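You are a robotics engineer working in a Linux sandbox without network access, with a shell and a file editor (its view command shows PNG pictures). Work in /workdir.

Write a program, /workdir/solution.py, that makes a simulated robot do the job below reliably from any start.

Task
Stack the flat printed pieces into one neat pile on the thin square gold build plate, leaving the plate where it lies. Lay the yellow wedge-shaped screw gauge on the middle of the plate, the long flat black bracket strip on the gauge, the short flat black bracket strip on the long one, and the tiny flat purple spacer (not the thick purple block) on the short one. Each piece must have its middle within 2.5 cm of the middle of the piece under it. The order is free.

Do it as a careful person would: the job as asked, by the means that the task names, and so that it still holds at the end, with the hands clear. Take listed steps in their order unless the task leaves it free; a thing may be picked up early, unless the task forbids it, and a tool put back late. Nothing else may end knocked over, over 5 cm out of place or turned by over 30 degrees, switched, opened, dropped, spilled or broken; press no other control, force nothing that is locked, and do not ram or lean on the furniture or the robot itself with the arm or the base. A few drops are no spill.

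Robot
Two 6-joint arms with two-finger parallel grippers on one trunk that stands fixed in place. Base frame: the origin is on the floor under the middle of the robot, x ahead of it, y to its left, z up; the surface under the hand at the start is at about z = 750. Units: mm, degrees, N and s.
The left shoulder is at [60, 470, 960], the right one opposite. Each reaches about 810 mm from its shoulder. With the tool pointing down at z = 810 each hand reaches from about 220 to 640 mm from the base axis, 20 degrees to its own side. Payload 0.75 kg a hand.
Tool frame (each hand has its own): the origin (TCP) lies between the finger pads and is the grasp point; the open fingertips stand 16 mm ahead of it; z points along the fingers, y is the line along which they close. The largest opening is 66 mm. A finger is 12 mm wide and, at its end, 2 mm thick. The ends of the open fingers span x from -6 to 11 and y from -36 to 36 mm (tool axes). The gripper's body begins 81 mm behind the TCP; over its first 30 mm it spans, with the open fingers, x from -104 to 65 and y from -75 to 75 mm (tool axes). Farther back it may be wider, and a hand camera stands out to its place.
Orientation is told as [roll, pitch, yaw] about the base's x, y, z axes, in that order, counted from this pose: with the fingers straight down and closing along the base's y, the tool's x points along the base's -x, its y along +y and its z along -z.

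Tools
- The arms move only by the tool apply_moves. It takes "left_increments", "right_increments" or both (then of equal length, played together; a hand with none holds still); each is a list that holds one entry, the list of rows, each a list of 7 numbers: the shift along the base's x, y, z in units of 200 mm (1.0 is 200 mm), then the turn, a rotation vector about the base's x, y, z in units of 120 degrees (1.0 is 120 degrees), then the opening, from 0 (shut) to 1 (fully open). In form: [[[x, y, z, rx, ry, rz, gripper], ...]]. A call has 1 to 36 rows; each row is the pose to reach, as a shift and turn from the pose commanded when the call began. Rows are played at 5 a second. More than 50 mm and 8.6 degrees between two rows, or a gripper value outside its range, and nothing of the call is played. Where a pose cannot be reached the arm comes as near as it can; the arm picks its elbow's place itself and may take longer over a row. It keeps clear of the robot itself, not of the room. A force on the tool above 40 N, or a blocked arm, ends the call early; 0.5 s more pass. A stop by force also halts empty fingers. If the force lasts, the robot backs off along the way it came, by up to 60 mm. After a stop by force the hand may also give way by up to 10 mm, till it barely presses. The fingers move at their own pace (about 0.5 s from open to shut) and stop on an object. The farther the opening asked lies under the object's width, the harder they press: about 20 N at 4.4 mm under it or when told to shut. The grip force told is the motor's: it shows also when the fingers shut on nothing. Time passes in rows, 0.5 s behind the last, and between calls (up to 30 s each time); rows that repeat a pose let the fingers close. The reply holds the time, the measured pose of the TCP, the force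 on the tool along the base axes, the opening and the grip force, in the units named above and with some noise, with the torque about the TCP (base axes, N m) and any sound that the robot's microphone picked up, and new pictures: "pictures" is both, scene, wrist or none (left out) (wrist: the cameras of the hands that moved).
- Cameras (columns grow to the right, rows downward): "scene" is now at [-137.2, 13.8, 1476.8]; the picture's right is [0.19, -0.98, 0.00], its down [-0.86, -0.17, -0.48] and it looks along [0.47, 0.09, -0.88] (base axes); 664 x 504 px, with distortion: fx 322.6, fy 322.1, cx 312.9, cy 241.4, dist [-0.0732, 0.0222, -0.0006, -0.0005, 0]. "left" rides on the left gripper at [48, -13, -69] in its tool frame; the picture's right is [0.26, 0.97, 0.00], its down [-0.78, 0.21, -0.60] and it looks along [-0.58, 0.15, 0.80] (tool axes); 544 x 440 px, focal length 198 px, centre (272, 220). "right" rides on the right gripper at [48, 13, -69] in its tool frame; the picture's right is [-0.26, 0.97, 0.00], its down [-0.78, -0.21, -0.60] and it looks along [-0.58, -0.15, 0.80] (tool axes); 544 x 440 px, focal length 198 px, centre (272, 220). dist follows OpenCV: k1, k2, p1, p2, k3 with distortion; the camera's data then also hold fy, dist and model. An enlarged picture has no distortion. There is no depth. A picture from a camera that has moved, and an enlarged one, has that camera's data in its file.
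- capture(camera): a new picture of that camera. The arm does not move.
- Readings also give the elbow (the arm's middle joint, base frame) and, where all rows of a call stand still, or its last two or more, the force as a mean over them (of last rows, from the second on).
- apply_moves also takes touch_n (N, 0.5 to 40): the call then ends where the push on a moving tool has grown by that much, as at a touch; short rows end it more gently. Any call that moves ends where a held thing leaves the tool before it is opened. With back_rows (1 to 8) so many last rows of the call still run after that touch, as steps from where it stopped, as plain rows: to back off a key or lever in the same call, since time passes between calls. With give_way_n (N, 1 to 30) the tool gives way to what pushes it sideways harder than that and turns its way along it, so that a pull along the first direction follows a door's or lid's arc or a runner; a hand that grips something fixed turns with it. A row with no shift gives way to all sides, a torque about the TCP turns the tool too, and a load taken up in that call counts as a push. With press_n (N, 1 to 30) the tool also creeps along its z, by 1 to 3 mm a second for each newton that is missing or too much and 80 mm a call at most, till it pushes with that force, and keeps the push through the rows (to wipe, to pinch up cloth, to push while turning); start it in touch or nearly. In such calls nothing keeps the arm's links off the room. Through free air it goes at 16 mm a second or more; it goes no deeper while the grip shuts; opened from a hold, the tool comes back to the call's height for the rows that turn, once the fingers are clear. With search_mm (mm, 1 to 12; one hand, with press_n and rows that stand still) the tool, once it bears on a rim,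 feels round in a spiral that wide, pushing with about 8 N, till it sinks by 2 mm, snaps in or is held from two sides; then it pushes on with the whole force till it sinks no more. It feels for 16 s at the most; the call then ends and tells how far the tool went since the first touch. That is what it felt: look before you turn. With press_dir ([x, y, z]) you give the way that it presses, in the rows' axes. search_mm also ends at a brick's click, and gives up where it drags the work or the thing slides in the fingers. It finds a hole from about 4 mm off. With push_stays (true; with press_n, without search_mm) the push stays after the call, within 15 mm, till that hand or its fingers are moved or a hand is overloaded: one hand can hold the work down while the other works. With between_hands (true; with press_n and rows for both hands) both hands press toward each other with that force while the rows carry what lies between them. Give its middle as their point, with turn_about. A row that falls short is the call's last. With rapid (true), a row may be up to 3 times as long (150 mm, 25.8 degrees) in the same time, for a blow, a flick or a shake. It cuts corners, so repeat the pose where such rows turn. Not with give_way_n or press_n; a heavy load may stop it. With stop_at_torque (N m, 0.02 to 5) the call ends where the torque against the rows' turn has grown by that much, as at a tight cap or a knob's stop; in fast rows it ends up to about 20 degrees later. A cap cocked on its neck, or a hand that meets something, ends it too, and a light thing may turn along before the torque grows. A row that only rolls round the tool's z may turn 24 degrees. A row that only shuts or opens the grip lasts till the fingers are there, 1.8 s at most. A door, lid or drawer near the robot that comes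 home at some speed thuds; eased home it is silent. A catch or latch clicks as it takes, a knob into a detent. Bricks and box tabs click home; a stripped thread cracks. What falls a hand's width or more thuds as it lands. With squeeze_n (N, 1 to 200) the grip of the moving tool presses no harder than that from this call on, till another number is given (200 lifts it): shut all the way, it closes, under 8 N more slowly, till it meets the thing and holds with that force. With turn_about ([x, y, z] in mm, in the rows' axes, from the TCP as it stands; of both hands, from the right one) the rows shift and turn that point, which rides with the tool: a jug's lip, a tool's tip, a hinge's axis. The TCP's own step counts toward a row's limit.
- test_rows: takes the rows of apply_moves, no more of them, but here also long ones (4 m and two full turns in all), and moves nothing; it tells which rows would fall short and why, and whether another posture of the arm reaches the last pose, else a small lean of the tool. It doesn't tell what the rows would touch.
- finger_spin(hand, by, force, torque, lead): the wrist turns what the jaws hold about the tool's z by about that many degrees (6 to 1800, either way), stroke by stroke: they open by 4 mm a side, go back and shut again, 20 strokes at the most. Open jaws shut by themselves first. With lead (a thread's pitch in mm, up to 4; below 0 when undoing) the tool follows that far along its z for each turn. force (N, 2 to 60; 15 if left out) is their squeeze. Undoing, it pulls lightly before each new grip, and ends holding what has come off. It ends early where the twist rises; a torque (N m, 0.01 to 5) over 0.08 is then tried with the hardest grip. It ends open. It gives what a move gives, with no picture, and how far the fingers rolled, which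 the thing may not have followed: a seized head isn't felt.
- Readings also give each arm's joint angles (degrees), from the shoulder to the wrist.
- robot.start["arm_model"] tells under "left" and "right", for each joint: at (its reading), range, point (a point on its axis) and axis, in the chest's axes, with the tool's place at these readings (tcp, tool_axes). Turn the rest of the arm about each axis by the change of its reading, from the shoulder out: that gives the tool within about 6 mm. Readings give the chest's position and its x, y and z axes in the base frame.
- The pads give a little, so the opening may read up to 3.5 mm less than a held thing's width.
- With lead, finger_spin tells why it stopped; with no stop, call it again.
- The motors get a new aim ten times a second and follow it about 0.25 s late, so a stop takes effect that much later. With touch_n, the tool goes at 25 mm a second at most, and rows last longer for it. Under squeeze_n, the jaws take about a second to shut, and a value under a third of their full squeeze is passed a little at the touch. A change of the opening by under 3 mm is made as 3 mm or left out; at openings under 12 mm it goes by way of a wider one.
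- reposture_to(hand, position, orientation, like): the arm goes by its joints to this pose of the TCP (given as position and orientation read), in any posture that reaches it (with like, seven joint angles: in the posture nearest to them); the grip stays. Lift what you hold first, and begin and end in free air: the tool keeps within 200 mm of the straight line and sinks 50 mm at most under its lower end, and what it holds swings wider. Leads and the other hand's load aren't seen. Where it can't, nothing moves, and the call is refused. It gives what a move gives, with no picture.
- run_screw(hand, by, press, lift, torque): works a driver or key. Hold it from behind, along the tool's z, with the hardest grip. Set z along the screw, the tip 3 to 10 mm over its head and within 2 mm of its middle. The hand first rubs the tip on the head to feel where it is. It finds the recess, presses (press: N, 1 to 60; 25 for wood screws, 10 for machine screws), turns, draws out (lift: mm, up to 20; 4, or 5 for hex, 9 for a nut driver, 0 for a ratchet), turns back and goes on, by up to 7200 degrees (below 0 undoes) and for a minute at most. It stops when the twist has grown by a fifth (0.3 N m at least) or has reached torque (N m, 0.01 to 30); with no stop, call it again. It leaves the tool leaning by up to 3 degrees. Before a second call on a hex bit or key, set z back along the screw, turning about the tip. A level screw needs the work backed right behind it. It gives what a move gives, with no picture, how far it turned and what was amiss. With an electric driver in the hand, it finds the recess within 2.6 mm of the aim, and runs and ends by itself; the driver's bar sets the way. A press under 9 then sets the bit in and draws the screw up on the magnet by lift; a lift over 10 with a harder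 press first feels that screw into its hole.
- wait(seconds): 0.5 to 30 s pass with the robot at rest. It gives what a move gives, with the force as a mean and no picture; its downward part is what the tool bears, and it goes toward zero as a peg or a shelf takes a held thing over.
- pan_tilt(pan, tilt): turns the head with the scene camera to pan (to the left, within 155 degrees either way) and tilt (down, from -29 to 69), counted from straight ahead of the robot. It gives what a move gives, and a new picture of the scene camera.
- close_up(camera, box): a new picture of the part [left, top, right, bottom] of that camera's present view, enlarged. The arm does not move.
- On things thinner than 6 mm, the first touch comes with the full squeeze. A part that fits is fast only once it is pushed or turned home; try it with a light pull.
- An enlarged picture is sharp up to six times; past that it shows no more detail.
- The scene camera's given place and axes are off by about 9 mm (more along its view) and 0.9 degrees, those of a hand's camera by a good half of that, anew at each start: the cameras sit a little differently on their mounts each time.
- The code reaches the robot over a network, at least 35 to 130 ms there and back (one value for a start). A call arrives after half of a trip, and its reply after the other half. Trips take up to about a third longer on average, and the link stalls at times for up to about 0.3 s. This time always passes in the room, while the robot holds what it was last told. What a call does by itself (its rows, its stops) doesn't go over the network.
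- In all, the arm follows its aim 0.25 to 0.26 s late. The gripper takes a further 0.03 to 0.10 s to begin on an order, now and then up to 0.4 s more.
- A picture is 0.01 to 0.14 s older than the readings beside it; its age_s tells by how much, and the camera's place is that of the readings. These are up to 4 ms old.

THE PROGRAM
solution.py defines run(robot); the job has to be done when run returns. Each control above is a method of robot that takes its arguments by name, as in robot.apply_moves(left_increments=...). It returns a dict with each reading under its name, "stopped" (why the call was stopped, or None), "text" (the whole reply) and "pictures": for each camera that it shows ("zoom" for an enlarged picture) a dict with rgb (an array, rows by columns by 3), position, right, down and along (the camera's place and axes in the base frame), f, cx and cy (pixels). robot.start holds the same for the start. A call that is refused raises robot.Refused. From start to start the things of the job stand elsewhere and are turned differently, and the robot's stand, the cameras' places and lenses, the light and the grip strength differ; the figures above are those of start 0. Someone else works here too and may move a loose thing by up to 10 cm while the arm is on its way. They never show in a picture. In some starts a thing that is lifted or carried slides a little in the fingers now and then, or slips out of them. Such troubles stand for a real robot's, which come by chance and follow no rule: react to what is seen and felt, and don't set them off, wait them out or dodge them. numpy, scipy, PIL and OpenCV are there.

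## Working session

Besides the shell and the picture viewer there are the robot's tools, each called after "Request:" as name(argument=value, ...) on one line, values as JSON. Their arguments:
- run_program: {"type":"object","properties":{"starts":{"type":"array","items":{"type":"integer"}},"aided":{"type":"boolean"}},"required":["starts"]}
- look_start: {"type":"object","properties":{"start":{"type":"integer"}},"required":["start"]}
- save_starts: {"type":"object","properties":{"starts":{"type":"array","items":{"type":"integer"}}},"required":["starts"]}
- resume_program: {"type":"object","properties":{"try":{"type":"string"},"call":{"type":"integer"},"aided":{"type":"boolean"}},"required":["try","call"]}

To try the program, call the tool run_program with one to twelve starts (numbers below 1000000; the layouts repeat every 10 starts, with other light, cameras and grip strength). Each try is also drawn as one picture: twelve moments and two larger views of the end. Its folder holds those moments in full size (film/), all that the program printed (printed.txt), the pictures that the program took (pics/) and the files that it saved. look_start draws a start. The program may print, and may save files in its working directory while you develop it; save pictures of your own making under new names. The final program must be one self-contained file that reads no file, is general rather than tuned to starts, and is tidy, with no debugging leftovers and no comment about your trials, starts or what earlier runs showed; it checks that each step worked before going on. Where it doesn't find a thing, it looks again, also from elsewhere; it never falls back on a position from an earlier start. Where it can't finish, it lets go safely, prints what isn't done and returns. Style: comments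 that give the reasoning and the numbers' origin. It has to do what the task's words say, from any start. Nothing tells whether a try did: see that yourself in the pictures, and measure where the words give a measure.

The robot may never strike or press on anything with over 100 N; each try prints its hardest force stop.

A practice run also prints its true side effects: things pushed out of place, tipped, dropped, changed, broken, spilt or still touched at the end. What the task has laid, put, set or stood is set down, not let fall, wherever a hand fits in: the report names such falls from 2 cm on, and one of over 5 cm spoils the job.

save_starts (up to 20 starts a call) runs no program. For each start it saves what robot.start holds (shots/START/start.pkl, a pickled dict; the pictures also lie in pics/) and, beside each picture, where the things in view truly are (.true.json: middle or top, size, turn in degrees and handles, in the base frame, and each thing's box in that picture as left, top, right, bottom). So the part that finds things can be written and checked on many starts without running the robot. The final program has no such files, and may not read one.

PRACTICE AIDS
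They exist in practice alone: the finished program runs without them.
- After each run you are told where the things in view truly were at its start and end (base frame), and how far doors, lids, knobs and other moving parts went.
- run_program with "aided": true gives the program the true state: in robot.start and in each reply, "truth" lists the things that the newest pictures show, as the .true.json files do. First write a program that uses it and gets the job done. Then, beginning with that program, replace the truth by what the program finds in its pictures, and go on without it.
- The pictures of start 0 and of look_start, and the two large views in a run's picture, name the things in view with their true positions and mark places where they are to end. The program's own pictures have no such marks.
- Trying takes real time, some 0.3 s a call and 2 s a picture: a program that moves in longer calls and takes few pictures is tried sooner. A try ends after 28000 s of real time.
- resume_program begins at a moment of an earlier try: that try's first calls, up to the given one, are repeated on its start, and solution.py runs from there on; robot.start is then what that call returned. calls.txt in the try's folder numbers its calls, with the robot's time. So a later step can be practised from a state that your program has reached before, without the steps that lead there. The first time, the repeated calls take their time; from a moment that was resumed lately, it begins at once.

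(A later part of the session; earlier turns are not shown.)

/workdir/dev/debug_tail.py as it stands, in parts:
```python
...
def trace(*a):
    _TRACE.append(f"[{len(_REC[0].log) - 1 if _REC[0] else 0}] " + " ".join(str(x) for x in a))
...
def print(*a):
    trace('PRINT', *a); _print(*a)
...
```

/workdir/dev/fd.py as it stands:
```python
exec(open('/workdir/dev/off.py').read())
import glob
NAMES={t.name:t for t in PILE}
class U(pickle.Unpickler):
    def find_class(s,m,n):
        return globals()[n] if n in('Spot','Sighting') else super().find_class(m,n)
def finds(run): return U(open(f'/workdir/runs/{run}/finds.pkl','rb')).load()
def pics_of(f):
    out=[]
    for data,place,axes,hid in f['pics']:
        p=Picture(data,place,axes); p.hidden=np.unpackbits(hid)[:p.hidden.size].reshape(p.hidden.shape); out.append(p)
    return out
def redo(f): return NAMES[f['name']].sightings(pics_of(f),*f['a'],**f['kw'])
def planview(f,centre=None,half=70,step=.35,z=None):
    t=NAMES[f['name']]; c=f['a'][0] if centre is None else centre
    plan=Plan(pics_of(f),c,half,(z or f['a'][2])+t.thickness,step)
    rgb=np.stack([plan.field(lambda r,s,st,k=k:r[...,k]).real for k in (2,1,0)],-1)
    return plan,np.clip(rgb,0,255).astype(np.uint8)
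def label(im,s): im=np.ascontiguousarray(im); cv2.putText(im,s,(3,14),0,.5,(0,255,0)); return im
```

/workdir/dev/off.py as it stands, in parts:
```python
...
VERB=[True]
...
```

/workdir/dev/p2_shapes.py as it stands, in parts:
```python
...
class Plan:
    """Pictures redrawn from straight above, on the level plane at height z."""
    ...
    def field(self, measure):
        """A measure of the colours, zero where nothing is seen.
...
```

Request:
run_program(starts=[50,51,52,53,54,57,58,59], aided=true)

```text
start 50: the program ran to its end; ended at 397 s after 287 calls; force stops 0; side effects: none; picture: runs/023_start50/film.png
truly, at the start (base frame, mm): screw gauge middle [270.0, 208.0, 751.0], turned -90.0 degrees; gold build plate middle [323.0, -11.0, 751.0], turned 148.0 degrees; long flat bracket middle [283.0, -177.0, 751.0], turned 0.0 degrees; short flat bracket middle [390.0, 284.0, 751.0], turned 0.0 degrees; purple spacer middle [260.0, -290.0, 753.0], turned -50.0 degrees; sanding block middle [520.0, 170.0, 765.0], turned -86.0 degrees; brass brush middle [547.0, 320.0, 756.0], turned -5.0 degrees; sponge middle [520.0, 20.0, 766.0]; filament end middle [609.0, 244.0, 752.0], turned -96.0 degrees; kitchen scale tare button middle [511.0, -208.0, 769.0], slid to -0.0 (shut 0.0, open 2.0); short hex key middle [663.0, 218.0, 751.0], turned -102.0 degrees; lab beaker middle [670.0, 90.0, 797.0], turned -90.0 degrees; kitchen scale middle [595.0, -150.0, 759.0], turned -88.0 degrees; press handle middle [621.0, -370.0, 954.0], slid to -0.0 (shut 0.0, open 58.0); pliers middle [487.0, -372.0, 758.0], turned -86.0 degrees; iron's lead middle [669.0, -326.0, 972.0]
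truly, at the end (base frame, mm): screw gauge middle [330.0, -13.0, 753.0], turned -35.0 degrees; gold build plate middle [324.0, -11.0, 751.0], turned 148.0 degrees; long flat bracket middle [324.0, -20.0, 755.0], turned -26.0 degrees; short flat bracket middle [324.0, -19.0, 758.0], turned -25.0 degrees; purple spacer middle [323.0, -16.0, 763.0], turned -27.0 degrees; pliers middle [487.0, -372.0, 758.0], turned -86.0 degrees; press handle middle [621.0, -370.0, 954.0], slid to -0.0 (shut 0.0, open 58.0); printed block middle [550.0, -510.0, 760.0], turned -90.0 degrees; brass brush middle [547.0, 320.0, 756.0], turned -5.0 degrees; kitchen scale tare button middle [511.0, -208.0, 769.0], slid to -0.0 (shut 0.0, open 2.0); glue stick middle [495.0, -640.0, 798.0], turned -90.0 degrees; iron's lead middle [669.0, -326.0, 972.0]; printed block middle [550.0, -590.0, 760.0], turned -90.0 degrees; sanding block middle [520.0, 170.0, 765.0], turned -86.0 degrees; insert press switch middle [672.0, -411.0, 792.0], turned to -12.0 degrees (shut -12.0, open 12.0); failed print middle [640.0, -512.0, 756.0], turned -115.0 degrees
truly, parts that move: kitchen scale tare button slides from 0 (shut) to 2 (open) mm: -0 at the start, -0 to -0 on the way, -0 at the end; press handle slides from 0 (shut) to 58 (open) mm: -0 at the start, -0 to -0 on the way, -0 at the end; insert press switch turns from -12 (shut) to 12 (open) degrees: -12 at the start, -12 to -12 on the way, -12 at the end
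Taking a new look: the left arm was stopped: stopped in row 5 (left hand): the held thing left the tool; the commanded pose is now the measured one.
Taking a new look: the screw gauge is not seen where it was.
The pile is complete.

start 51: the program ran to its end; ended at 395 s after 279 calls; force stops 0; side effects: none; picture: runs/023_start51/film.png
truly, at the start (base frame, mm): screw gauge middle [362.0, 145.0, 751.0], turned -90.0 degrees; gold build plate middle [321.0, -62.0, 751.0], turned 88.0 degrees; long flat bracket middle [402.0, -170.0, 751.0], turned 0.0 degrees; short flat bracket middle [420.0, 136.0, 751.0], turned 0.0 degrees; purple spacer middle [357.0, -315.0, 753.0], turned -158.0 degrees; kitchen scale tare button middle [511.0, -308.0, 769.0], slid to -0.0 (shut 0.0, open 2.0); kitchen scale middle [595.0, -250.0, 759.0], turned -88.0 degrees; sanding block middle [520.0, 70.0, 765.0], turned -86.0 degrees; sponge middle [520.0, -80.0, 766.0]; brass brush middle [547.0, 220.0, 756.0], turned -5.0 degrees; filament end middle [609.0, 144.0, 752.0], turned -96.0 degrees; pliers middle [487.0, -472.0, 758.0], turned -86.0 degrees; press handle middle [621.0, -470.0, 954.0], slid to -0.0 (shut 0.0, open 58.0); iron's lead middle [669.0, -426.0, 972.0]; lid middle [750.0, -230.0, 913.0], turned -90.0 degrees; printed cup middle [690.0, -110.0, 785.0], turned -90.0 degrees
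truly, at the end (base frame, mm): screw gauge middle [325.0, -61.0, 753.0], turned -91.0 degrees; gold build plate middle [321.0, -62.0, 751.0], turned 88.0 degrees; long flat bracket middle [310.0, -59.0, 755.0], turned -83.0 degrees; short flat bracket middle [311.0, -62.0, 758.0], turned -83.0 degrees; purple spacer middle [312.0, -62.0, 763.0], turned -82.0 degrees; pliers middle [487.0, -472.0, 758.0], turned -86.0 degrees; kitchen scale tare button middle [511.0, -308.0, 769.0], slid to -0.0 (shut 0.0, open 2.0); press handle middle [621.0, -470.0, 954.0], slid to -0.0 (shut 0.0, open 58.0); iron's lead middle [669.0, -426.0, 972.0]; brass brush middle [547.0, 220.0, 756.0], turned -5.0 degrees; printed block middle [550.0, -610.0, 760.0], turned -90.0 degrees; kitchen scale middle [595.0, -250.0, 759.0], turned -88.0 degrees; glue stick middle [495.0, -740.0, 798.0], turned -90.0 degrees; insert press switch middle [671.0, -511.0, 792.0], turned to -12.0 degrees (shut -12.0, open 12.0); printed block middle [550.0, -690.0, 760.0], turned -90.0 degrees
truly, parts that move: kitchen scale tare button slides from 0 (shut) to 2 (open) mm: -0 at the start, -0 to -0 on the way, -0 at the end; press handle slides from 0 (shut) to 58 (open) mm: -0 at the start, -0 to -0 on the way, -0 at the end; large brass insert slides from 0 (shut) to 6 (open) mm: 0 at the start, 0 to 0 on the way, 0 at the end; insert press switch turns from -12 (shut) to 12 (open) degrees: -12 at the start, -12 to -12 on the way, -12 at the end
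Taking a new look: the long flat bracket is not seen where it was.
Taking a new look: the right arm was stopped: stopped in row 5 (right hand): the held thing left the tool; the commanded pose is now the measured one.
Taking a new look: the right arm was stopped: stopped in row 3 (right hand): the held thing left the tool; the commanded pose is now the measured one.
The pile is complete.

start 52: the program ran to its end; ended at 321 s after 243 calls; force stops 0; side effects: none; picture: runs/023_start52/film.png
truly, at the start (base frame, mm): screw gauge middle [378.0, 237.0, 751.0], turned -90.0 degrees; gold build plate middle [314.0, -55.0, 751.0], turned -103.0 degrees; long flat bracket middle [336.0, -177.0, 751.0], turned 0.0 degrees; short flat bracket middle [363.0, 76.0, 751.0], turned 0.0 degrees; purple spacer middle [409.0, -318.0, 753.0], turned -144.0 degrees; sanding block middle [520.0, 120.0, 765.0], turned -86.0 degrees; brass brush middle [547.0, 270.0, 756.0], turned -5.0 degrees; sponge middle [520.0, -30.0, 766.0]; filament end middle [609.0, 195.0, 752.0], turned -96.0 degrees; kitchen scale tare button middle [511.0, -258.0, 769.0], slid to -0.0 (shut 0.0, open 2.0); short hex key middle [663.0, 168.0, 751.0], turned -102.0 degrees; press handle middle [621.0, -420.0, 954.0], slid to -0.0 (shut 0.0, open 58.0); lab beaker middle [670.0, 40.0, 797.0], turned -90.0 degrees; iron's lead middle [669.0, -376.0, 972.0]; kitchen scale middle [595.0, -200.0, 759.0], turned -88.0 degrees; pliers middle [487.0, -421.0, 758.0], turned -86.0 degrees
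truly, at the end (base frame, mm): screw gauge middle [322.0, -48.0, 753.0], turned -31.0 degrees; gold build plate middle [314.0, -55.0, 751.0], turned -103.0 degrees; long flat bracket middle [319.0, -53.0, 755.0], turned -22.0 degrees; short flat bracket middle [320.0, -51.0, 758.0], turned -23.0 degrees; purple spacer middle [317.0, -53.0, 763.0], turned 158.0 degrees; pliers middle [487.0, -421.0, 758.0], turned -86.0 degrees; press handle middle [621.0, -420.0, 954.0], slid to -0.0 (shut 0.0, open 58.0); kitchen scale tare button middle [511.0, -258.0, 769.0], slid to -0.0 (shut 0.0, open 2.0); iron's lead middle [669.0, -376.0, 972.0]; brass brush middle [547.0, 270.0, 756.0], turned -5.0 degrees; printed block middle [550.0, -560.0, 760.0], turned -90.0 degrees; glue stick middle [495.0, -690.0, 798.0], turned -90.0 degrees; printed block middle [550.0, -640.0, 760.0], turned -90.0 degrees; sanding block middle [520.0, 120.0, 765.0], turned -86.0 degrees; kitchen scale middle [595.0, -200.0, 759.0], turned -88.0 degrees; insert press switch middle [672.0, -461.0, 792.0], turned to -12.0 degrees (shut -12.0, open 12.0)
truly, parts that move: kitchen scale tare button slides from 0 (shut) to 2 (open) mm: -0 at the start, -0 to -0 on the way, -0 at the end; press handle slides from 0 (shut) to 58 (open) mm: -0 at the start, -0 to -0 on the way, -0 at the end; insert press switch turns from -12 (shut) to 12 (open) degrees: -12 at the start, -12 to -12 on the way, -12 at the end
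The pile is complete.

start 53: the program ran to its end; ended at 317 s after 240 calls; force stops 0; side effects: none; picture: runs/023_start53/film.png
truly, at the start (base frame, mm): screw gauge middle [283.0, 203.0, 751.0], turned -90.0 degrees; gold build plate middle [296.0, -8.0, 751.0], turned 76.0 degrees; long flat bracket middle [387.0, -284.0, 751.0], turned 0.0 degrees; short flat bracket middle [403.0, 194.0, 751.0], turned 0.0 degrees; purple spacer middle [315.0, -231.0, 753.0], turned -173.0 degrees; kitchen scale tare button middle [511.0, -208.0, 769.0], slid to -0.0 (shut 0.0, open 2.0); sanding block middle [520.0, 170.0, 765.0], turned -86.0 degrees; pliers middle [487.0, -372.0, 758.0], turned -86.0 degrees; kitchen scale middle [595.0, -150.0, 759.0], turned -88.0 degrees; sponge middle [520.0, 20.0, 766.0]; press handle middle [621.0, -370.0, 954.0], slid to -0.0 (shut 0.0, open 58.0); brass brush middle [547.0, 320.0, 756.0], turned -5.0 degrees; iron's lead middle [669.0, -326.0, 972.0]; lab beaker middle [670.0, 90.0, 797.0], turned -90.0 degrees; short hex key middle [663.0, 218.0, 751.0], turned -102.0 degrees; lid middle [750.0, -130.0, 913.0], turned -90.0 degrees
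truly, at the end (base frame, mm): screw gauge middle [298.0, 2.0, 753.0], turned -23.0 degrees; gold build plate middle [296.0, -8.0, 751.0], turned 76.0 degrees; long flat bracket middle [294.0, -2.0, 755.0], turned -14.0 degrees; short flat bracket middle [298.0, 2.0, 758.0], turned -9.0 degrees; purple spacer middle [295.0, 3.0, 763.0], turned 171.0 degrees; pliers middle [487.0, -372.0, 758.0], turned -86.0 degrees; press handle middle [621.0, -370.0, 954.0], slid to -0.0 (shut 0.0, open 58.0); brass brush middle [547.0, 320.0, 756.0], turned -5.0 degrees; printed block middle [550.0, -510.0, 760.0], turned -90.0 degrees; kitchen scale tare button middle [511.0, -208.0, 769.0], slid to -0.0 (shut 0.0, open 2.0); glue stick middle [495.0, -640.0, 798.0], turned -90.0 degrees; iron's lead middle [669.0, -326.0, 972.0]; sanding block middle [520.0, 170.0, 765.0], turned -86.0 degrees; printed block middle [550.0, -590.0, 760.0], turned -90.0 degrees; insert press switch middle [672.0, -411.0, 792.0], turned to -12.0 degrees (shut -12.0, open 12.0); failed print middle [640.0, -512.0, 756.0], turned -115.0 degrees
truly, parts that move: kitchen scale tare button slides from 0 (shut) to 2 (open) mm: -0 at the start, -0 to -0 on the way, -0 at the end; press handle slides from 0 (shut) to 58 (open) mm: -0 at the start, -0 to -0 on the way, -0 at the end; insert press switch turns from -12 (shut) to 12 (open) degrees: -12 at the start, -12 to -12 on the way, -12 at the end
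The pile is complete.

start 54: the program ran to its end; ended at 311 s after 230 calls; force stops 0; side effects: none; picture: runs/023_start54/film.png
truly, at the start (base frame, mm): screw gauge middle [373.0, 157.0, 751.0], turned -90.0 degrees; gold build plate middle [294.0, -44.0, 751.0], turned 160.0 degrees; long flat bracket middle [365.0, -259.0, 751.0], turned 0.0 degrees; short flat bracket middle [421.0, 197.0, 751.0], turned 0.0 degrees; purple spacer middle [286.0, -207.0, 753.0], turned 53.0 degrees; kitchen scale tare button middle [511.0, -208.0, 769.0], slid to -0.0 (shut 0.0, open 2.0); sanding block middle [520.0, 170.0, 765.0], turned -86.0 degrees; pliers middle [487.0, -372.0, 758.0], turned -86.0 degrees; sponge middle [520.0, 20.0, 766.0]; press handle middle [621.0, -370.0, 954.0], slid to -0.0 (shut 0.0, open 58.0); kitchen scale middle [595.0, -150.0, 759.0], turned -88.0 degrees; iron's lead middle [669.0, -326.0, 972.0]; brass brush middle [547.0, 320.0, 756.0], turned -5.0 degrees; lid middle [750.0, -130.0, 913.0], turned -90.0 degrees; lab beaker middle [670.0, 90.0, 797.0], turned -90.0 degrees; short hex key middle [663.0, 218.0, 751.0], turned -102.0 degrees
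truly, at the end (base frame, mm): screw gauge middle [298.0, -42.0, 753.0], turned -29.0 degrees; gold build plate middle [295.0, -45.0, 751.0], turned 160.0 degrees; long flat bracket middle [295.0, -46.0, 755.0], turned -21.0 degrees; short flat bracket middle [294.0, -44.0, 758.0], turned -20.0 degrees; purple spacer middle [294.0, -44.0, 763.0], turned -19.0 degrees; pliers middle [487.0, -372.0, 758.0], turned -86.0 degrees; press handle middle [621.0, -370.0, 954.0], slid to -0.0 (shut 0.0, open 58.0); brass brush middle [547.0, 320.0, 756.0], turned -5.0 degrees; printed block middle [550.0, -510.0, 760.0], turned -90.0 degrees; kitchen scale tare button middle [511.0, -208.0, 769.0], slid to -0.0 (shut 0.0, open 2.0); glue stick middle [495.0, -640.0, 798.0], turned -90.0 degrees; iron's lead middle [669.0, -326.0, 972.0]; sanding block middle [520.0, 170.0, 765.0], turned -86.0 degrees; printed block middle [550.0, -590.0, 760.0], turned -90.0 degrees; insert press switch middle [672.0, -411.0, 792.0], turned to -12.0 degrees (shut -12.0, open 12.0); failed print middle [640.0, -512.0, 756.0], turned -115.0 degrees
truly, parts that move: kitchen scale tare button slides from 0 (shut) to 2 (open) mm: -0 at the start, -0 to -0 on the way, -0 at the end; press handle slides from 0 (shut) to 58 (open) mm: -0 at the start, -0 to -0 on the way, -0 at the end; insert press switch turns from -12 (shut) to 12 (open) degrees: -12 at the start, -12 to -12 on the way, -12 at the end
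The pile is complete.

start 57: the program ran to its end; ended at 293 s after 224 calls; force stops 0; side effects: none; picture: runs/023_start57/film.png
truly, at the start (base frame, mm): screw gauge middle [314.0, 186.0, 751.0], turned -90.0 degrees; gold build plate middle [329.0, -20.0, 751.0], turned -20.0 degrees; long flat bracket middle [338.0, -286.0, 751.0], turned 0.0 degrees; short flat bracket middle [311.0, 129.0, 751.0], turned 0.0 degrees; purple spacer middle [396.0, -245.0, 753.0], turned -159.0 degrees; sanding block middle [520.0, 120.0, 765.0], turned -86.0 degrees; brass brush middle [547.0, 270.0, 756.0], turned -5.0 degrees; kitchen scale tare button middle [511.0, -258.0, 769.0], slid to -0.0 (shut 0.0, open 2.0); filament end middle [609.0, 194.0, 752.0], turned -96.0 degrees; sponge middle [520.0, -30.0, 766.0]; kitchen scale middle [595.0, -200.0, 759.0], turned -88.0 degrees; short hex key middle [663.0, 168.0, 751.0], turned -102.0 degrees; pliers middle [487.0, -422.0, 758.0], turned -86.0 degrees; lab beaker middle [670.0, 40.0, 797.0], turned -90.0 degrees; press handle middle [621.0, -420.0, 954.0], slid to -0.0 (shut 0.0, open 58.0); iron's lead middle [669.0, -376.0, 972.0]
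truly, at the end (base frame, mm): screw gauge middle [333.0, -9.0, 753.0], turned -29.0 degrees; gold build plate middle [329.0, -20.0, 751.0], turned -20.0 degrees; long flat bracket middle [330.0, -12.0, 755.0], turned -20.0 degrees; short flat bracket middle [333.0, -10.0, 758.0], turned -20.0 degrees; purple spacer middle [331.0, -9.0, 763.0], turned 159.0 degrees; pliers middle [487.0, -422.0, 758.0], turned -86.0 degrees; press handle middle [621.0, -420.0, 954.0], slid to -0.0 (shut 0.0, open 58.0); kitchen scale tare button middle [511.0, -258.0, 769.0], slid to -0.0 (shut 0.0, open 2.0); iron's lead middle [669.0, -376.0, 972.0]; brass brush middle [547.0, 270.0, 756.0], turned -5.0 degrees; printed block middle [550.0, -560.0, 760.0], turned -90.0 degrees; glue stick middle [495.0, -690.0, 798.0], turned -90.0 degrees; printed block middle [550.0, -640.0, 760.0], turned -90.0 degrees; sanding block middle [520.0, 120.0, 765.0], turned -86.0 degrees; kitchen scale middle [595.0, -200.0, 759.0], turned -88.0 degrees; insert press switch middle [671.0, -461.0, 792.0], turned to -12.0 degrees (shut -12.0, open 12.0)
truly, parts that move: kitchen scale tare button slides from 0 (shut) to 2 (open) mm: -0 at the start, -0 to -0 on the way, -0 at the end; press handle slides from 0 (shut) to 58 (open) mm: -0 at the start, -0 to -0 on the way, -0 at the end; insert press switch turns from -12 (shut) to 12 (open) degrees: -12 at the start, -12 to -12 on the way, -12 at the end
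The pile is complete.

start 58: the program ran to its end; ended at 380 s after 277 calls; force stops 0; side effects: none; picture: runs/023_start58/film.png
truly, at the start (base frame, mm): screw gauge middle [323.0, 152.0, 751.0], turned -90.0 degrees; gold build plate middle [462.0, -28.0, 751.0], turned -87.0 degrees; long flat bracket middle [500.0, -154.0, 751.0], turned 0.0 degrees; short flat bracket middle [538.0, 224.0, 751.0], turned 0.0 degrees; purple spacer middle [347.0, -344.0, 753.0], turned 152.0 degrees; kitchen scale tare button middle [611.0, -258.0, 769.0], slid to -0.0 (shut 0.0, open 2.0); pliers middle [587.0, -421.0, 758.0], turned -86.0 degrees; press handle middle [721.0, -420.0, 954.0], slid to -0.0 (shut 0.0, open 58.0); kitchen scale middle [695.0, -200.0, 759.0], turned -88.0 degrees; iron's lead middle [769.0, -376.0, 972.0]; sponge middle [620.0, -30.0, 766.0]; sanding block middle [620.0, 120.0, 765.0], turned -86.0 degrees; lid middle [850.0, -180.0, 913.0], turned -90.0 degrees; insert press switch middle [772.0, -461.0, 792.0], turned to -12.0 degrees (shut -12.0, open 12.0); printed block middle [650.0, -560.0, 760.0], turned -90.0 degrees; printed cup middle [790.0, -60.0, 785.0], turned -90.0 degrees
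truly, at the end (base frame, mm): screw gauge middle [468.0, -31.0, 753.0], turned 154.0 degrees; gold build plate middle [464.0, -24.0, 751.0], turned -87.0 degrees; long flat bracket middle [471.0, -27.0, 755.0], turned -17.0 degrees; short flat bracket middle [473.0, -26.0, 758.0], turned -16.0 degrees; purple spacer middle [471.0, -25.0, 763.0], turned 163.0 degrees; pliers middle [587.0, -421.0, 758.0], turned -86.0 degrees; kitchen scale tare button middle [611.0, -258.0, 769.0], slid to -0.0 (shut 0.0, open 2.0); press handle middle [721.0, -420.0, 954.0], slid to -0.0 (shut 0.0, open 58.0)
truly, parts that move: kitchen scale tare button slides from 0 (shut) to 2 (open) mm: -0 at the start, -0 to -0 on the way, -0 at the end; press handle slides from 0 (shut) to 58 (open) mm: -0 at the start, -0 to -0 on the way, -0 at the end; insert press switch turns from -12 (shut) to 12 (open) degrees: -12 at the start, -12 to -12 on the way, -12 at the end; top grey drawer unit drawer slides from 0 (shut) to 455 (open) mm: 0 at the start, 0 to 0 on the way, 0 at the end; third second parts cabinet drawer slides from 0 (shut) to 125 (open) mm: 0 at the start, 0 to 0 on the way, 0 at the end; bottom second parts cabinet drawer slides from 0 (shut) to 125 (open) mm: 0 at the start, 0 to 0 on the way, 0 at the end
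Taking a new look: the right arm was stopped: stopped in row 6 (right hand): the held thing left the tool; the commanded pose is now the measured one.
The pile is complete.

start 59: the program ran to its end; ended at 471 s after 342 calls; force stops 0; side effects: none; picture: runs/023_start59/film.png
truly, at the start (base frame, mm): screw gauge middle [361.0, 233.0, 751.0], turned -90.0 degrees; gold build plate middle [387.0, 8.0, 751.0], turned 178.0 degrees; long flat bracket middle [443.0, -108.0, 751.0], turned 0.0 degrees; short flat bracket middle [447.0, 231.0, 751.0], turned 0.0 degrees; purple spacer middle [321.0, -248.0, 753.0], turned -7.0 degrees; kitchen scale tare button middle [611.0, -158.0, 769.0], slid to -0.0 (shut 0.0, open 2.0); sanding block middle [620.0, 220.0, 765.0], turned -86.0 degrees; pliers middle [587.0, -322.0, 758.0], turned -86.0 degrees; sponge middle [620.0, 70.0, 766.0]; press handle middle [721.0, -320.0, 954.0], slid to -0.0 (shut 0.0, open 58.0); brass brush middle [647.0, 370.0, 756.0], turned -5.0 degrees; kitchen scale middle [695.0, -100.0, 759.0], turned -88.0 degrees
truly, at the end (base frame, mm): screw gauge middle [388.0, 5.0, 753.0], turned -6.0 degrees; gold build plate middle [388.0, 2.0, 751.0], turned 178.0 degrees; long flat bracket middle [387.0, 3.0, 755.0], turned 4.0 degrees; short flat bracket middle [387.0, 3.0, 758.0], turned 4.0 degrees; purple spacer middle [388.0, 2.0, 763.0], turned 3.0 degrees; pliers middle [587.0, -322.0, 758.0], turned -86.0 degrees; filament end middle [599.0, -495.0, 752.0], turned -82.0 degrees; glue stick middle [595.0, -590.0, 798.0], turned -90.0 degrees; large brass insert middle [650.0, -460.0, 772.0], slid to 0.0 (shut 0.0, open 6.0); printed block middle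 [650.0, -460.0, 760.0], turned -90.0 degrees; press handle middle [721.0, -320.0, 954.0], slid to -0.0 (shut 0.0, open 58.0); brass brush middle [647.0, 370.0, 756.0], turned -5.0 degrees; sanding block middle [620.0, 220.0, 765.0], turned -86.0 degrees; printed block middle [650.0, -540.0, 760.0], turned -90.0 degrees
truly, parts that move: kitchen scale tare button slides from 0 (shut) to 2 (open) mm: -0 at the start, -0 to -0 on the way, -0 at the end; press handle slides from 0 (shut) to 58 (open) mm: -0 at the start, -0 to -0 on the way, -0 at the end; large brass insert slides from 0 (shut) to 6 (open) mm: 0 at the start, 0 to 0 on the way, 0 at the end; top grey drawer unit drawer slides from 0 (shut) to 455 (open) mm: 0 at the start, 0 to 0 on the way, 0 at the end; insert press switch turns from -12 (shut) to 12 (open) degrees: -12 at the start, -12 to -12 on the way, -12 at the end
Taking a new look: the left arm was stopped: stopped in row 5 (left hand): the held thing left the tool; the commanded pose is now the measured one.
Taking a new look: the left arm was stopped: stopped in row 4 (left hand): the held thing left the tool; the commanded pose is now the measured one.
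The pile is complete.
```

```bash
cd /workdir; python3 dev/slips.py 022 | cut -c1-190; sed -i "s/if st and re.match(r'\\\\\[\\\\d+\\\\\] again',l):/if st and 'PRINT' in l: st=None\n        if st and re.match(r'\\\\[\\\\d+\\\\] again',l):/" dev/squirt.py; python3 dev/squirt.py 023 | cut -c1-200; grep -h "eased \[" runs/023*/trace.txt | sed 's/.*eased \[//; s/\].*//' | python3 -c "
import sys,numpy as np
a=np.array([list(map(float,l.split())) for l in sys.stdin]); print(len(a)); print(np.percentile(np.hypot(a[:,0],a[:,1]),[50,75,90,95,100])); print(np.percentile(a[:,2],[5,50,75,90,95,100]))"; for s in 51 53; do echo == $s; python3 dev/ev.py 023_start$s 0 9999 b | cut -c1-170 | grep -v "grip\|note hold" | awk '/PRINT|again|eased|anywhere/{if(p~/^ +T/ && $0!~/anywhere/)print p; print} {p=$0}' | tail -n +5; done
```

```text
022_start56 61 screw ga w 24.4 -> 5.8 row ['13'] from [261. 249. 795.] hand [295. -35. 781.] piece ([299.0, 12.0, 753.0], 0) was [275.0, 230.0, 781.0] 1 [779.0, 783.0]
022_start56 189 short fl w 12.5 -> 0.0 row ['3'] from [300. -45. 794.] hand [331. -36. 795.] piece ([328.0, -52.0, 758.0], 0) was [297.0, -57.0, 779.0] 0 [777.0, 780.0]
023_start50 60 screw ga w 28.6 -> 8.7 row ['5'] from [263. 212. 768.] hand [258. 212. 795.] piece ([271.0, 206.0, 751.0], 0) was [272.0, 207.0, 753.0] 1 [751.0, 755.0]
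023_start51 125 long fla w 14.8 -> 0.0 row ['5'] from [ 326. -201.  769.] hand [ 324. -204.  795.] piece ([320.0, -202.0, 751.0], 0) was [324.0, -198.0, 754.0] 1 [752.0, 756.0]
023_start51 162 long fla w 15.4 -> 0.0 row ['3'] from [286. -82. 794.] hand [318. -66. 792.] piece ([309.0, -58.0, 755.0], 0) was [286.0, -76.0, 778.0] 1 [776.0, 780.0]
023_start58 109 long fla w 15.7 -> 0.0 row ['6'] from [ 478. -150.  796.] hand [445. -50. 797.] piece ([467.0, -67.0, 752.0], 0) was [500.0, -155.0, 779.0] 0 [777.0, 780.0]
023_start59 178 short fl w 12.4 -> 0.0 row ['5'] from [450. 232. 794.] hand [425. 139. 798.] piece ([440.0, 200.0, 751.0], 0) was [448.0, 232.0, 780.0] 1 [778.0, 781.0]
023_start59 216 short fl w 11.8 -> 0.0 row ['4'] from [445. 200. 769.] hand [443. 198. 792.] piece ([443.0, 198.0, 751.0], 0) was [441.0, 200.0, 753.0] 0 [752.0, 755.0]
gauge 8 lower shift max hist [8] own shift at release [5 3]
long 7 lower shift max hist [3 4] own shift at release [6 1]
short 8 lower shift max hist [3 5] own shift at release [5 3]
spacer 8 lower shift max hist [3 4 1] own shift at release [6 2]
31
[1.47648231 2.35895642 2.8        3.17577974 3.98497177]
[0.1  1.6  1.9  2.2  2.25 4.  ]
== 51
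      T gauge [295, -73, 779] -91 1 [777, 782]
65 again plate 8 [318.6 -63.8 177.7] 749.1 -> [322.3 -65.7 179.6] 0.77
      T gauge [325, -61, 754] -91 0 [752, 755]
81 eased [-0.3 0.6 1.7] 24.8
      T gauge [325, -61, 753] -91 0 [751, 754] | long [348, -190, 751] 3 0 [750, 753]
90 again long 25 [403.2 -171.9 -0. ] 749.1 -> [386.1 -189. 1.9] 0.42
      T long [322, -201, 751] 5 0 [750, 752]
93 again long 25 [386.1 -189. 1.9] 749.1 -> None best [363.4, -198.5, 2.8], 0.17
93 PRINT the long is not seen where it was.
103 again long 12 [386.1 -189. 1.9] 749.1 -> None best [382. , -200.2, -22.1], 0.1
103 anywhere long [323. -202.3 4.8] 0.86
      T long [320, -202, 751] 5 0 [750, 752]
125 PRINT the right arm was stopped: stopped in row 5 right hand: the held thing left the tool; the commanded pose
137 anywhere long [321.6 -203.5 4.8] 0.85
      T long [286, -76, 778] -82 1 [776, 780]
161 again gauge 8 [318.1 -62.5 -91.4] 750.1 -> [320. -67.6 -90. ] 0.74
      T long [309, -58, 755] -83 0 [754, 757]
162 PRINT the right arm was stopped: stopped in row 3 right hand: the held thing left the tool; the commanded pose
174 anywhere long [310.3 -60.6 -82.6] 0.59
174 again gauge 12 [318.1 -62.5 -91.4] 750.1 -> [314.3 -56.5 -91.6] 0.61
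      T short [311, -62, 759] -83 0 [758, 761] | long [310, -59, 755] -83 0 [754, 757]
216 eased [1.2 -3.8 1.6] 12.4
      T short [311, -62, 758] -83 0 [757, 759]
220 again short 15 [310.6 -60.7 -83.1] 755.1 -> [312. -64.1 -82.9] 0.62
      T spacer [312, -62, 763] -82 0 [760, 767] | long [310, -59, 755] -83 0 [754, 756] | short [311, -62, 758] -83 0 [756, 759]
264 eased [1.6 -0.2 2. ] 9.4
      T long [310, -59, 755] -83 0 [754, 757] | short [311, -62, 758] -83 0 [757, 759] | spacer [312, -62, 763] -82 0 [759, 766]
279 again gauge 12 [314.3 -56.5 -91.6] 750.1 -> [317.5 -62.5 -91.4] 0.92
279 PRINT The pile is complete.
== 53
      T gauge [297, 1, 754] -23 1 [752, 756]
83 eased [1.5 1.5 0.4] 29.9
      T gauge [297, 1, 753] -23 0 [751, 754]
92 again long 25 [394.3 -281.2 0.4] 749 -> [391.9 -284. 0.7] 0.82
      T long [293, -43, 774] -14 1 [772, 776]
111 again gauge 8 [298.8 -3.9 -22.1] 750 -> [304. -6.5 -22.7] 0.83
      T long [294, -2, 758] -14 0 [756, 759] | gauge [298, 2, 753] -23 0 [751, 754]
125 eased [0.6 2.3 1.9] 15.4
      T short [309, 27, 778] -14 1 [776, 779]
158 again long 8 [298.3 -1.4 -13.9] 753 -> [300.2 4.6 -8.8] 0.51
      T short [296, 1, 759] -9 0 [758, 760] | long [294, -2, 755] -15 0 [754, 757]
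179 eased [1.5 -1. 0.3] 12.5
      T spacer [295, 3, 764] 171 1 [760, 767] | short [298, 2, 758] -9 0 [757, 759] | long [294, -2, 755] -14 0 [754, 757]
225 eased [1.5 1.9 1.7] 9.6
      T spacer [295, 3, 763] 171 0 [759, 766]
240 again long 12 [300.2 4.6 -8.8] 753 -> [298.9 0.1 -14. ] 0.68
240 PRINT The pile is complete.
```

```bash
cd /workdir; cat > dev/aim.py <<'E'
import glob,re,sys,numpy as np,ast
out=[]
num=lambda s:np.array(list(map(float,s.replace(',',' ').split())))
for d in sorted(glob.glob('/workdir/runs/0*')):
    run=d.split('/')[-1]
    if run[:3]<'014' or run[:3] in('016','020'): continue
    L=open(d+'/trace.txt').read().splitlines(); T={}; low=None; q=None; side=None; by={}
    for l in L:
        m=re.match(r'\[(\d+)\]\s+TRUTH (.*?) (\[.*?\]) (\S+) (\S+) (\[.*\])',l)
        if m: T[m[2]]=(num(m[3][1:-1]),float(m[4])); continue
        m=re.search(r'best .*?([\d.]+)\)*$',l)
        if m: q=float(m[1])
        m=re.match(r'\[\d+\] grip .* (left|right) ',l)
        if m: side=m[1]
        m=re.match(r'\[(\d+)\] again (\w+ flat bracket) (\d+) \[([^\]]*)\] \S+ -> \[([^\]]*)\]',l)
        if m and m[3]=='8': low=(m[1],m[2],num(m[4]),num(m[5]),q,by.get(m[2]),side)
        elif m: by[m[2]]=side if m[3]=='15' else 'scene'
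        if 'PRINT' in l: low=None
        m=re.match(r'\[\d+\] eased \[([^\]]*)\]',l)
        if m and low:
            c,sup,a,b,qq,src,sd=low; th='short flat bracket' if sup[0]=='l' else 'purple spacer'
            n=np.array([-np.sin(np.radians(a[2])),np.cos(np.radians(a[2]))])
            e=(T[th][0][:2]-T[sup][0][:2]-num(m[1])[:2])@n; dl=(b[:2]-a[:2])@n
            out.append((run[-2:],c,sup[:5],src,sd,qq,e,e-dl,dl,b[2]-a[2])); low=None
for key in sorted({(o[2],o[3]==o[4]) for o in out}):
    r=np.array([o[6:8] for o in out if (o[2],o[3]==o[4])==key]); print(key,len(r),'rms low',np.sqrt((r[:,0]**2).mean()).round(1),'max',abs(r[:,0]).max().round(1),'| prior',np.sqrt((r[:,1]**2).mean()).round(1),abs(r[:,1]).max().round(1),'| mean of both',np.sqrt((r.mean(1)**2).mean()).round(1),abs(r.mean(1)).max().round(1))
for o in out:
    if max(abs(o[6]),abs(o[7]))>3.4 or abs(o[9])>2.5: print(*[round(float(x),2) if not isinstance(x,(str,type(None))) else x for x in o])
E
python3 dev/aim.py
```

```text
('long ', False) 21 rms low 1.2 max 4.0 | prior 1.1 2.3 | mean of both 0.7 1.6
('long ', True) 1 rms low 0.1 max 0.1 | prior 0.0 0.0 | mean of both 0.0 0.0
('short', False) 24 rms low 1.1 max 2.1 | prior 1.9 7.0 | mean of both 1.2 4.5
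31 263 short scene right 0.6 -0.86 -4.87 4.01 0.8
37 312 long  scene right 0.59 -0.2 -1.71 1.51 7.1
37 394 short scene right 0.44 -1.89 -7.02 5.13 -0.1
53 158 long  right left 0.51 4.0 -2.28 6.28 5.1
```

```bash
cd /workdir; cat > dev/moved.py <<'E'
import glob,re,sys,numpy as np
num=lambda s:np.array(list(map(float,s.replace(',',' ').split())))
seen=set()
for d in sorted(glob.glob('/workdir/runs/0*')):
    try: L=open(d+'/trace.txt').read().splitlines()
    except: continue
    first={}; last={}; touched=set(); cur=None
    for l in L:
        m=re.match(r'\[(\d+)\]\s+TRUTH (.*?) (\[.*?\]) (\S+) (\S+)',l)
        if m and m[2] not in touched: first.setdefault(m[2],num(m[3][1:-1])); last[m[2]]=num(m[3][1:-1])
        m=re.match(r'\[\d+\] grip (.*?) (left|right) ',l)
        if m: cur=m[1]
        if re.match(r'\[\d+\] (ready|touch)',l): touched.add(cur)
    for k in first:
        key=(d.split('start')[-1],k)
        if np.linalg.norm(first[k]-last[k])>15 and key not in seen: seen.add(key); print(d[-11:],k[:10],first[k][:2],last[k][:2],np.linalg.norm(first[k]-last[k]).round())
E
python3 dev/moved.py; cd dev; python3 - <<'E'
exec(open('fd.py').read())
VERB[0]=False
out=[]
for run in ('023_start56','023_start53','022_start56','023_start59'):
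    try: F=finds(run)
    except: continue
    f=[f for f in F if f['name']=='purple spacer' and len(f['pics'])>1][0]
    hp=[pics_of(g)[0] for g in F if g['name']=='gold build plate' and len(g['pics'])==1][:1]
    for pics in (pics_of(f),hp):
        plan=Plan(pics,(330,0),np.array([330,520]),750,2.5)
        rgb=np.stack([plan.field(lambda r,s,st,k=k:r[...,k]).real for k in (2,1,0)],-1)
        im=np.ascontiguousarray((255*(np.clip(rgb,0,255)/255)**.6).astype(np.uint8))
        for x in (100,180): cv2.line(im,(int(x/2.5),0),(int(x/2.5),415),(0,255,0),1)
        out.append(im)
cv2.imwrite('m.png',np.hstack(out))
E
```

```text
013_start16 screw gaug [273. 230.] [337. 247.] 66.0
014_start20 long flat  [ 283. -177.] [ 281. -262.] 85.0
014_start22 screw gaug [378. 237.] [419. 281.] 60.0
015_start24 long flat  [ 365. -259.] [ 406. -225.] 53.0
015_start27 screw gaug [314. 186.] [359. 224.] 59.0
016_start31 gold build [321. -62.] [343. -68.] 23.0
018_start31 screw gaug [362. 145.] [306. 181.] 67.0
019_start36 gold build [329. -41.] [315.   6.] 49.0
019_start37 long flat  [ 338. -286.] [ 273. -266.] 68.0
022_start40 short flat [390. 284.] [314. 255.] 81.0
022_start45 screw gaug [396. 195.] [306. 222.] 94.0
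023_start51 long flat  [ 402. -170.] [ 322. -201.] 86.0
```

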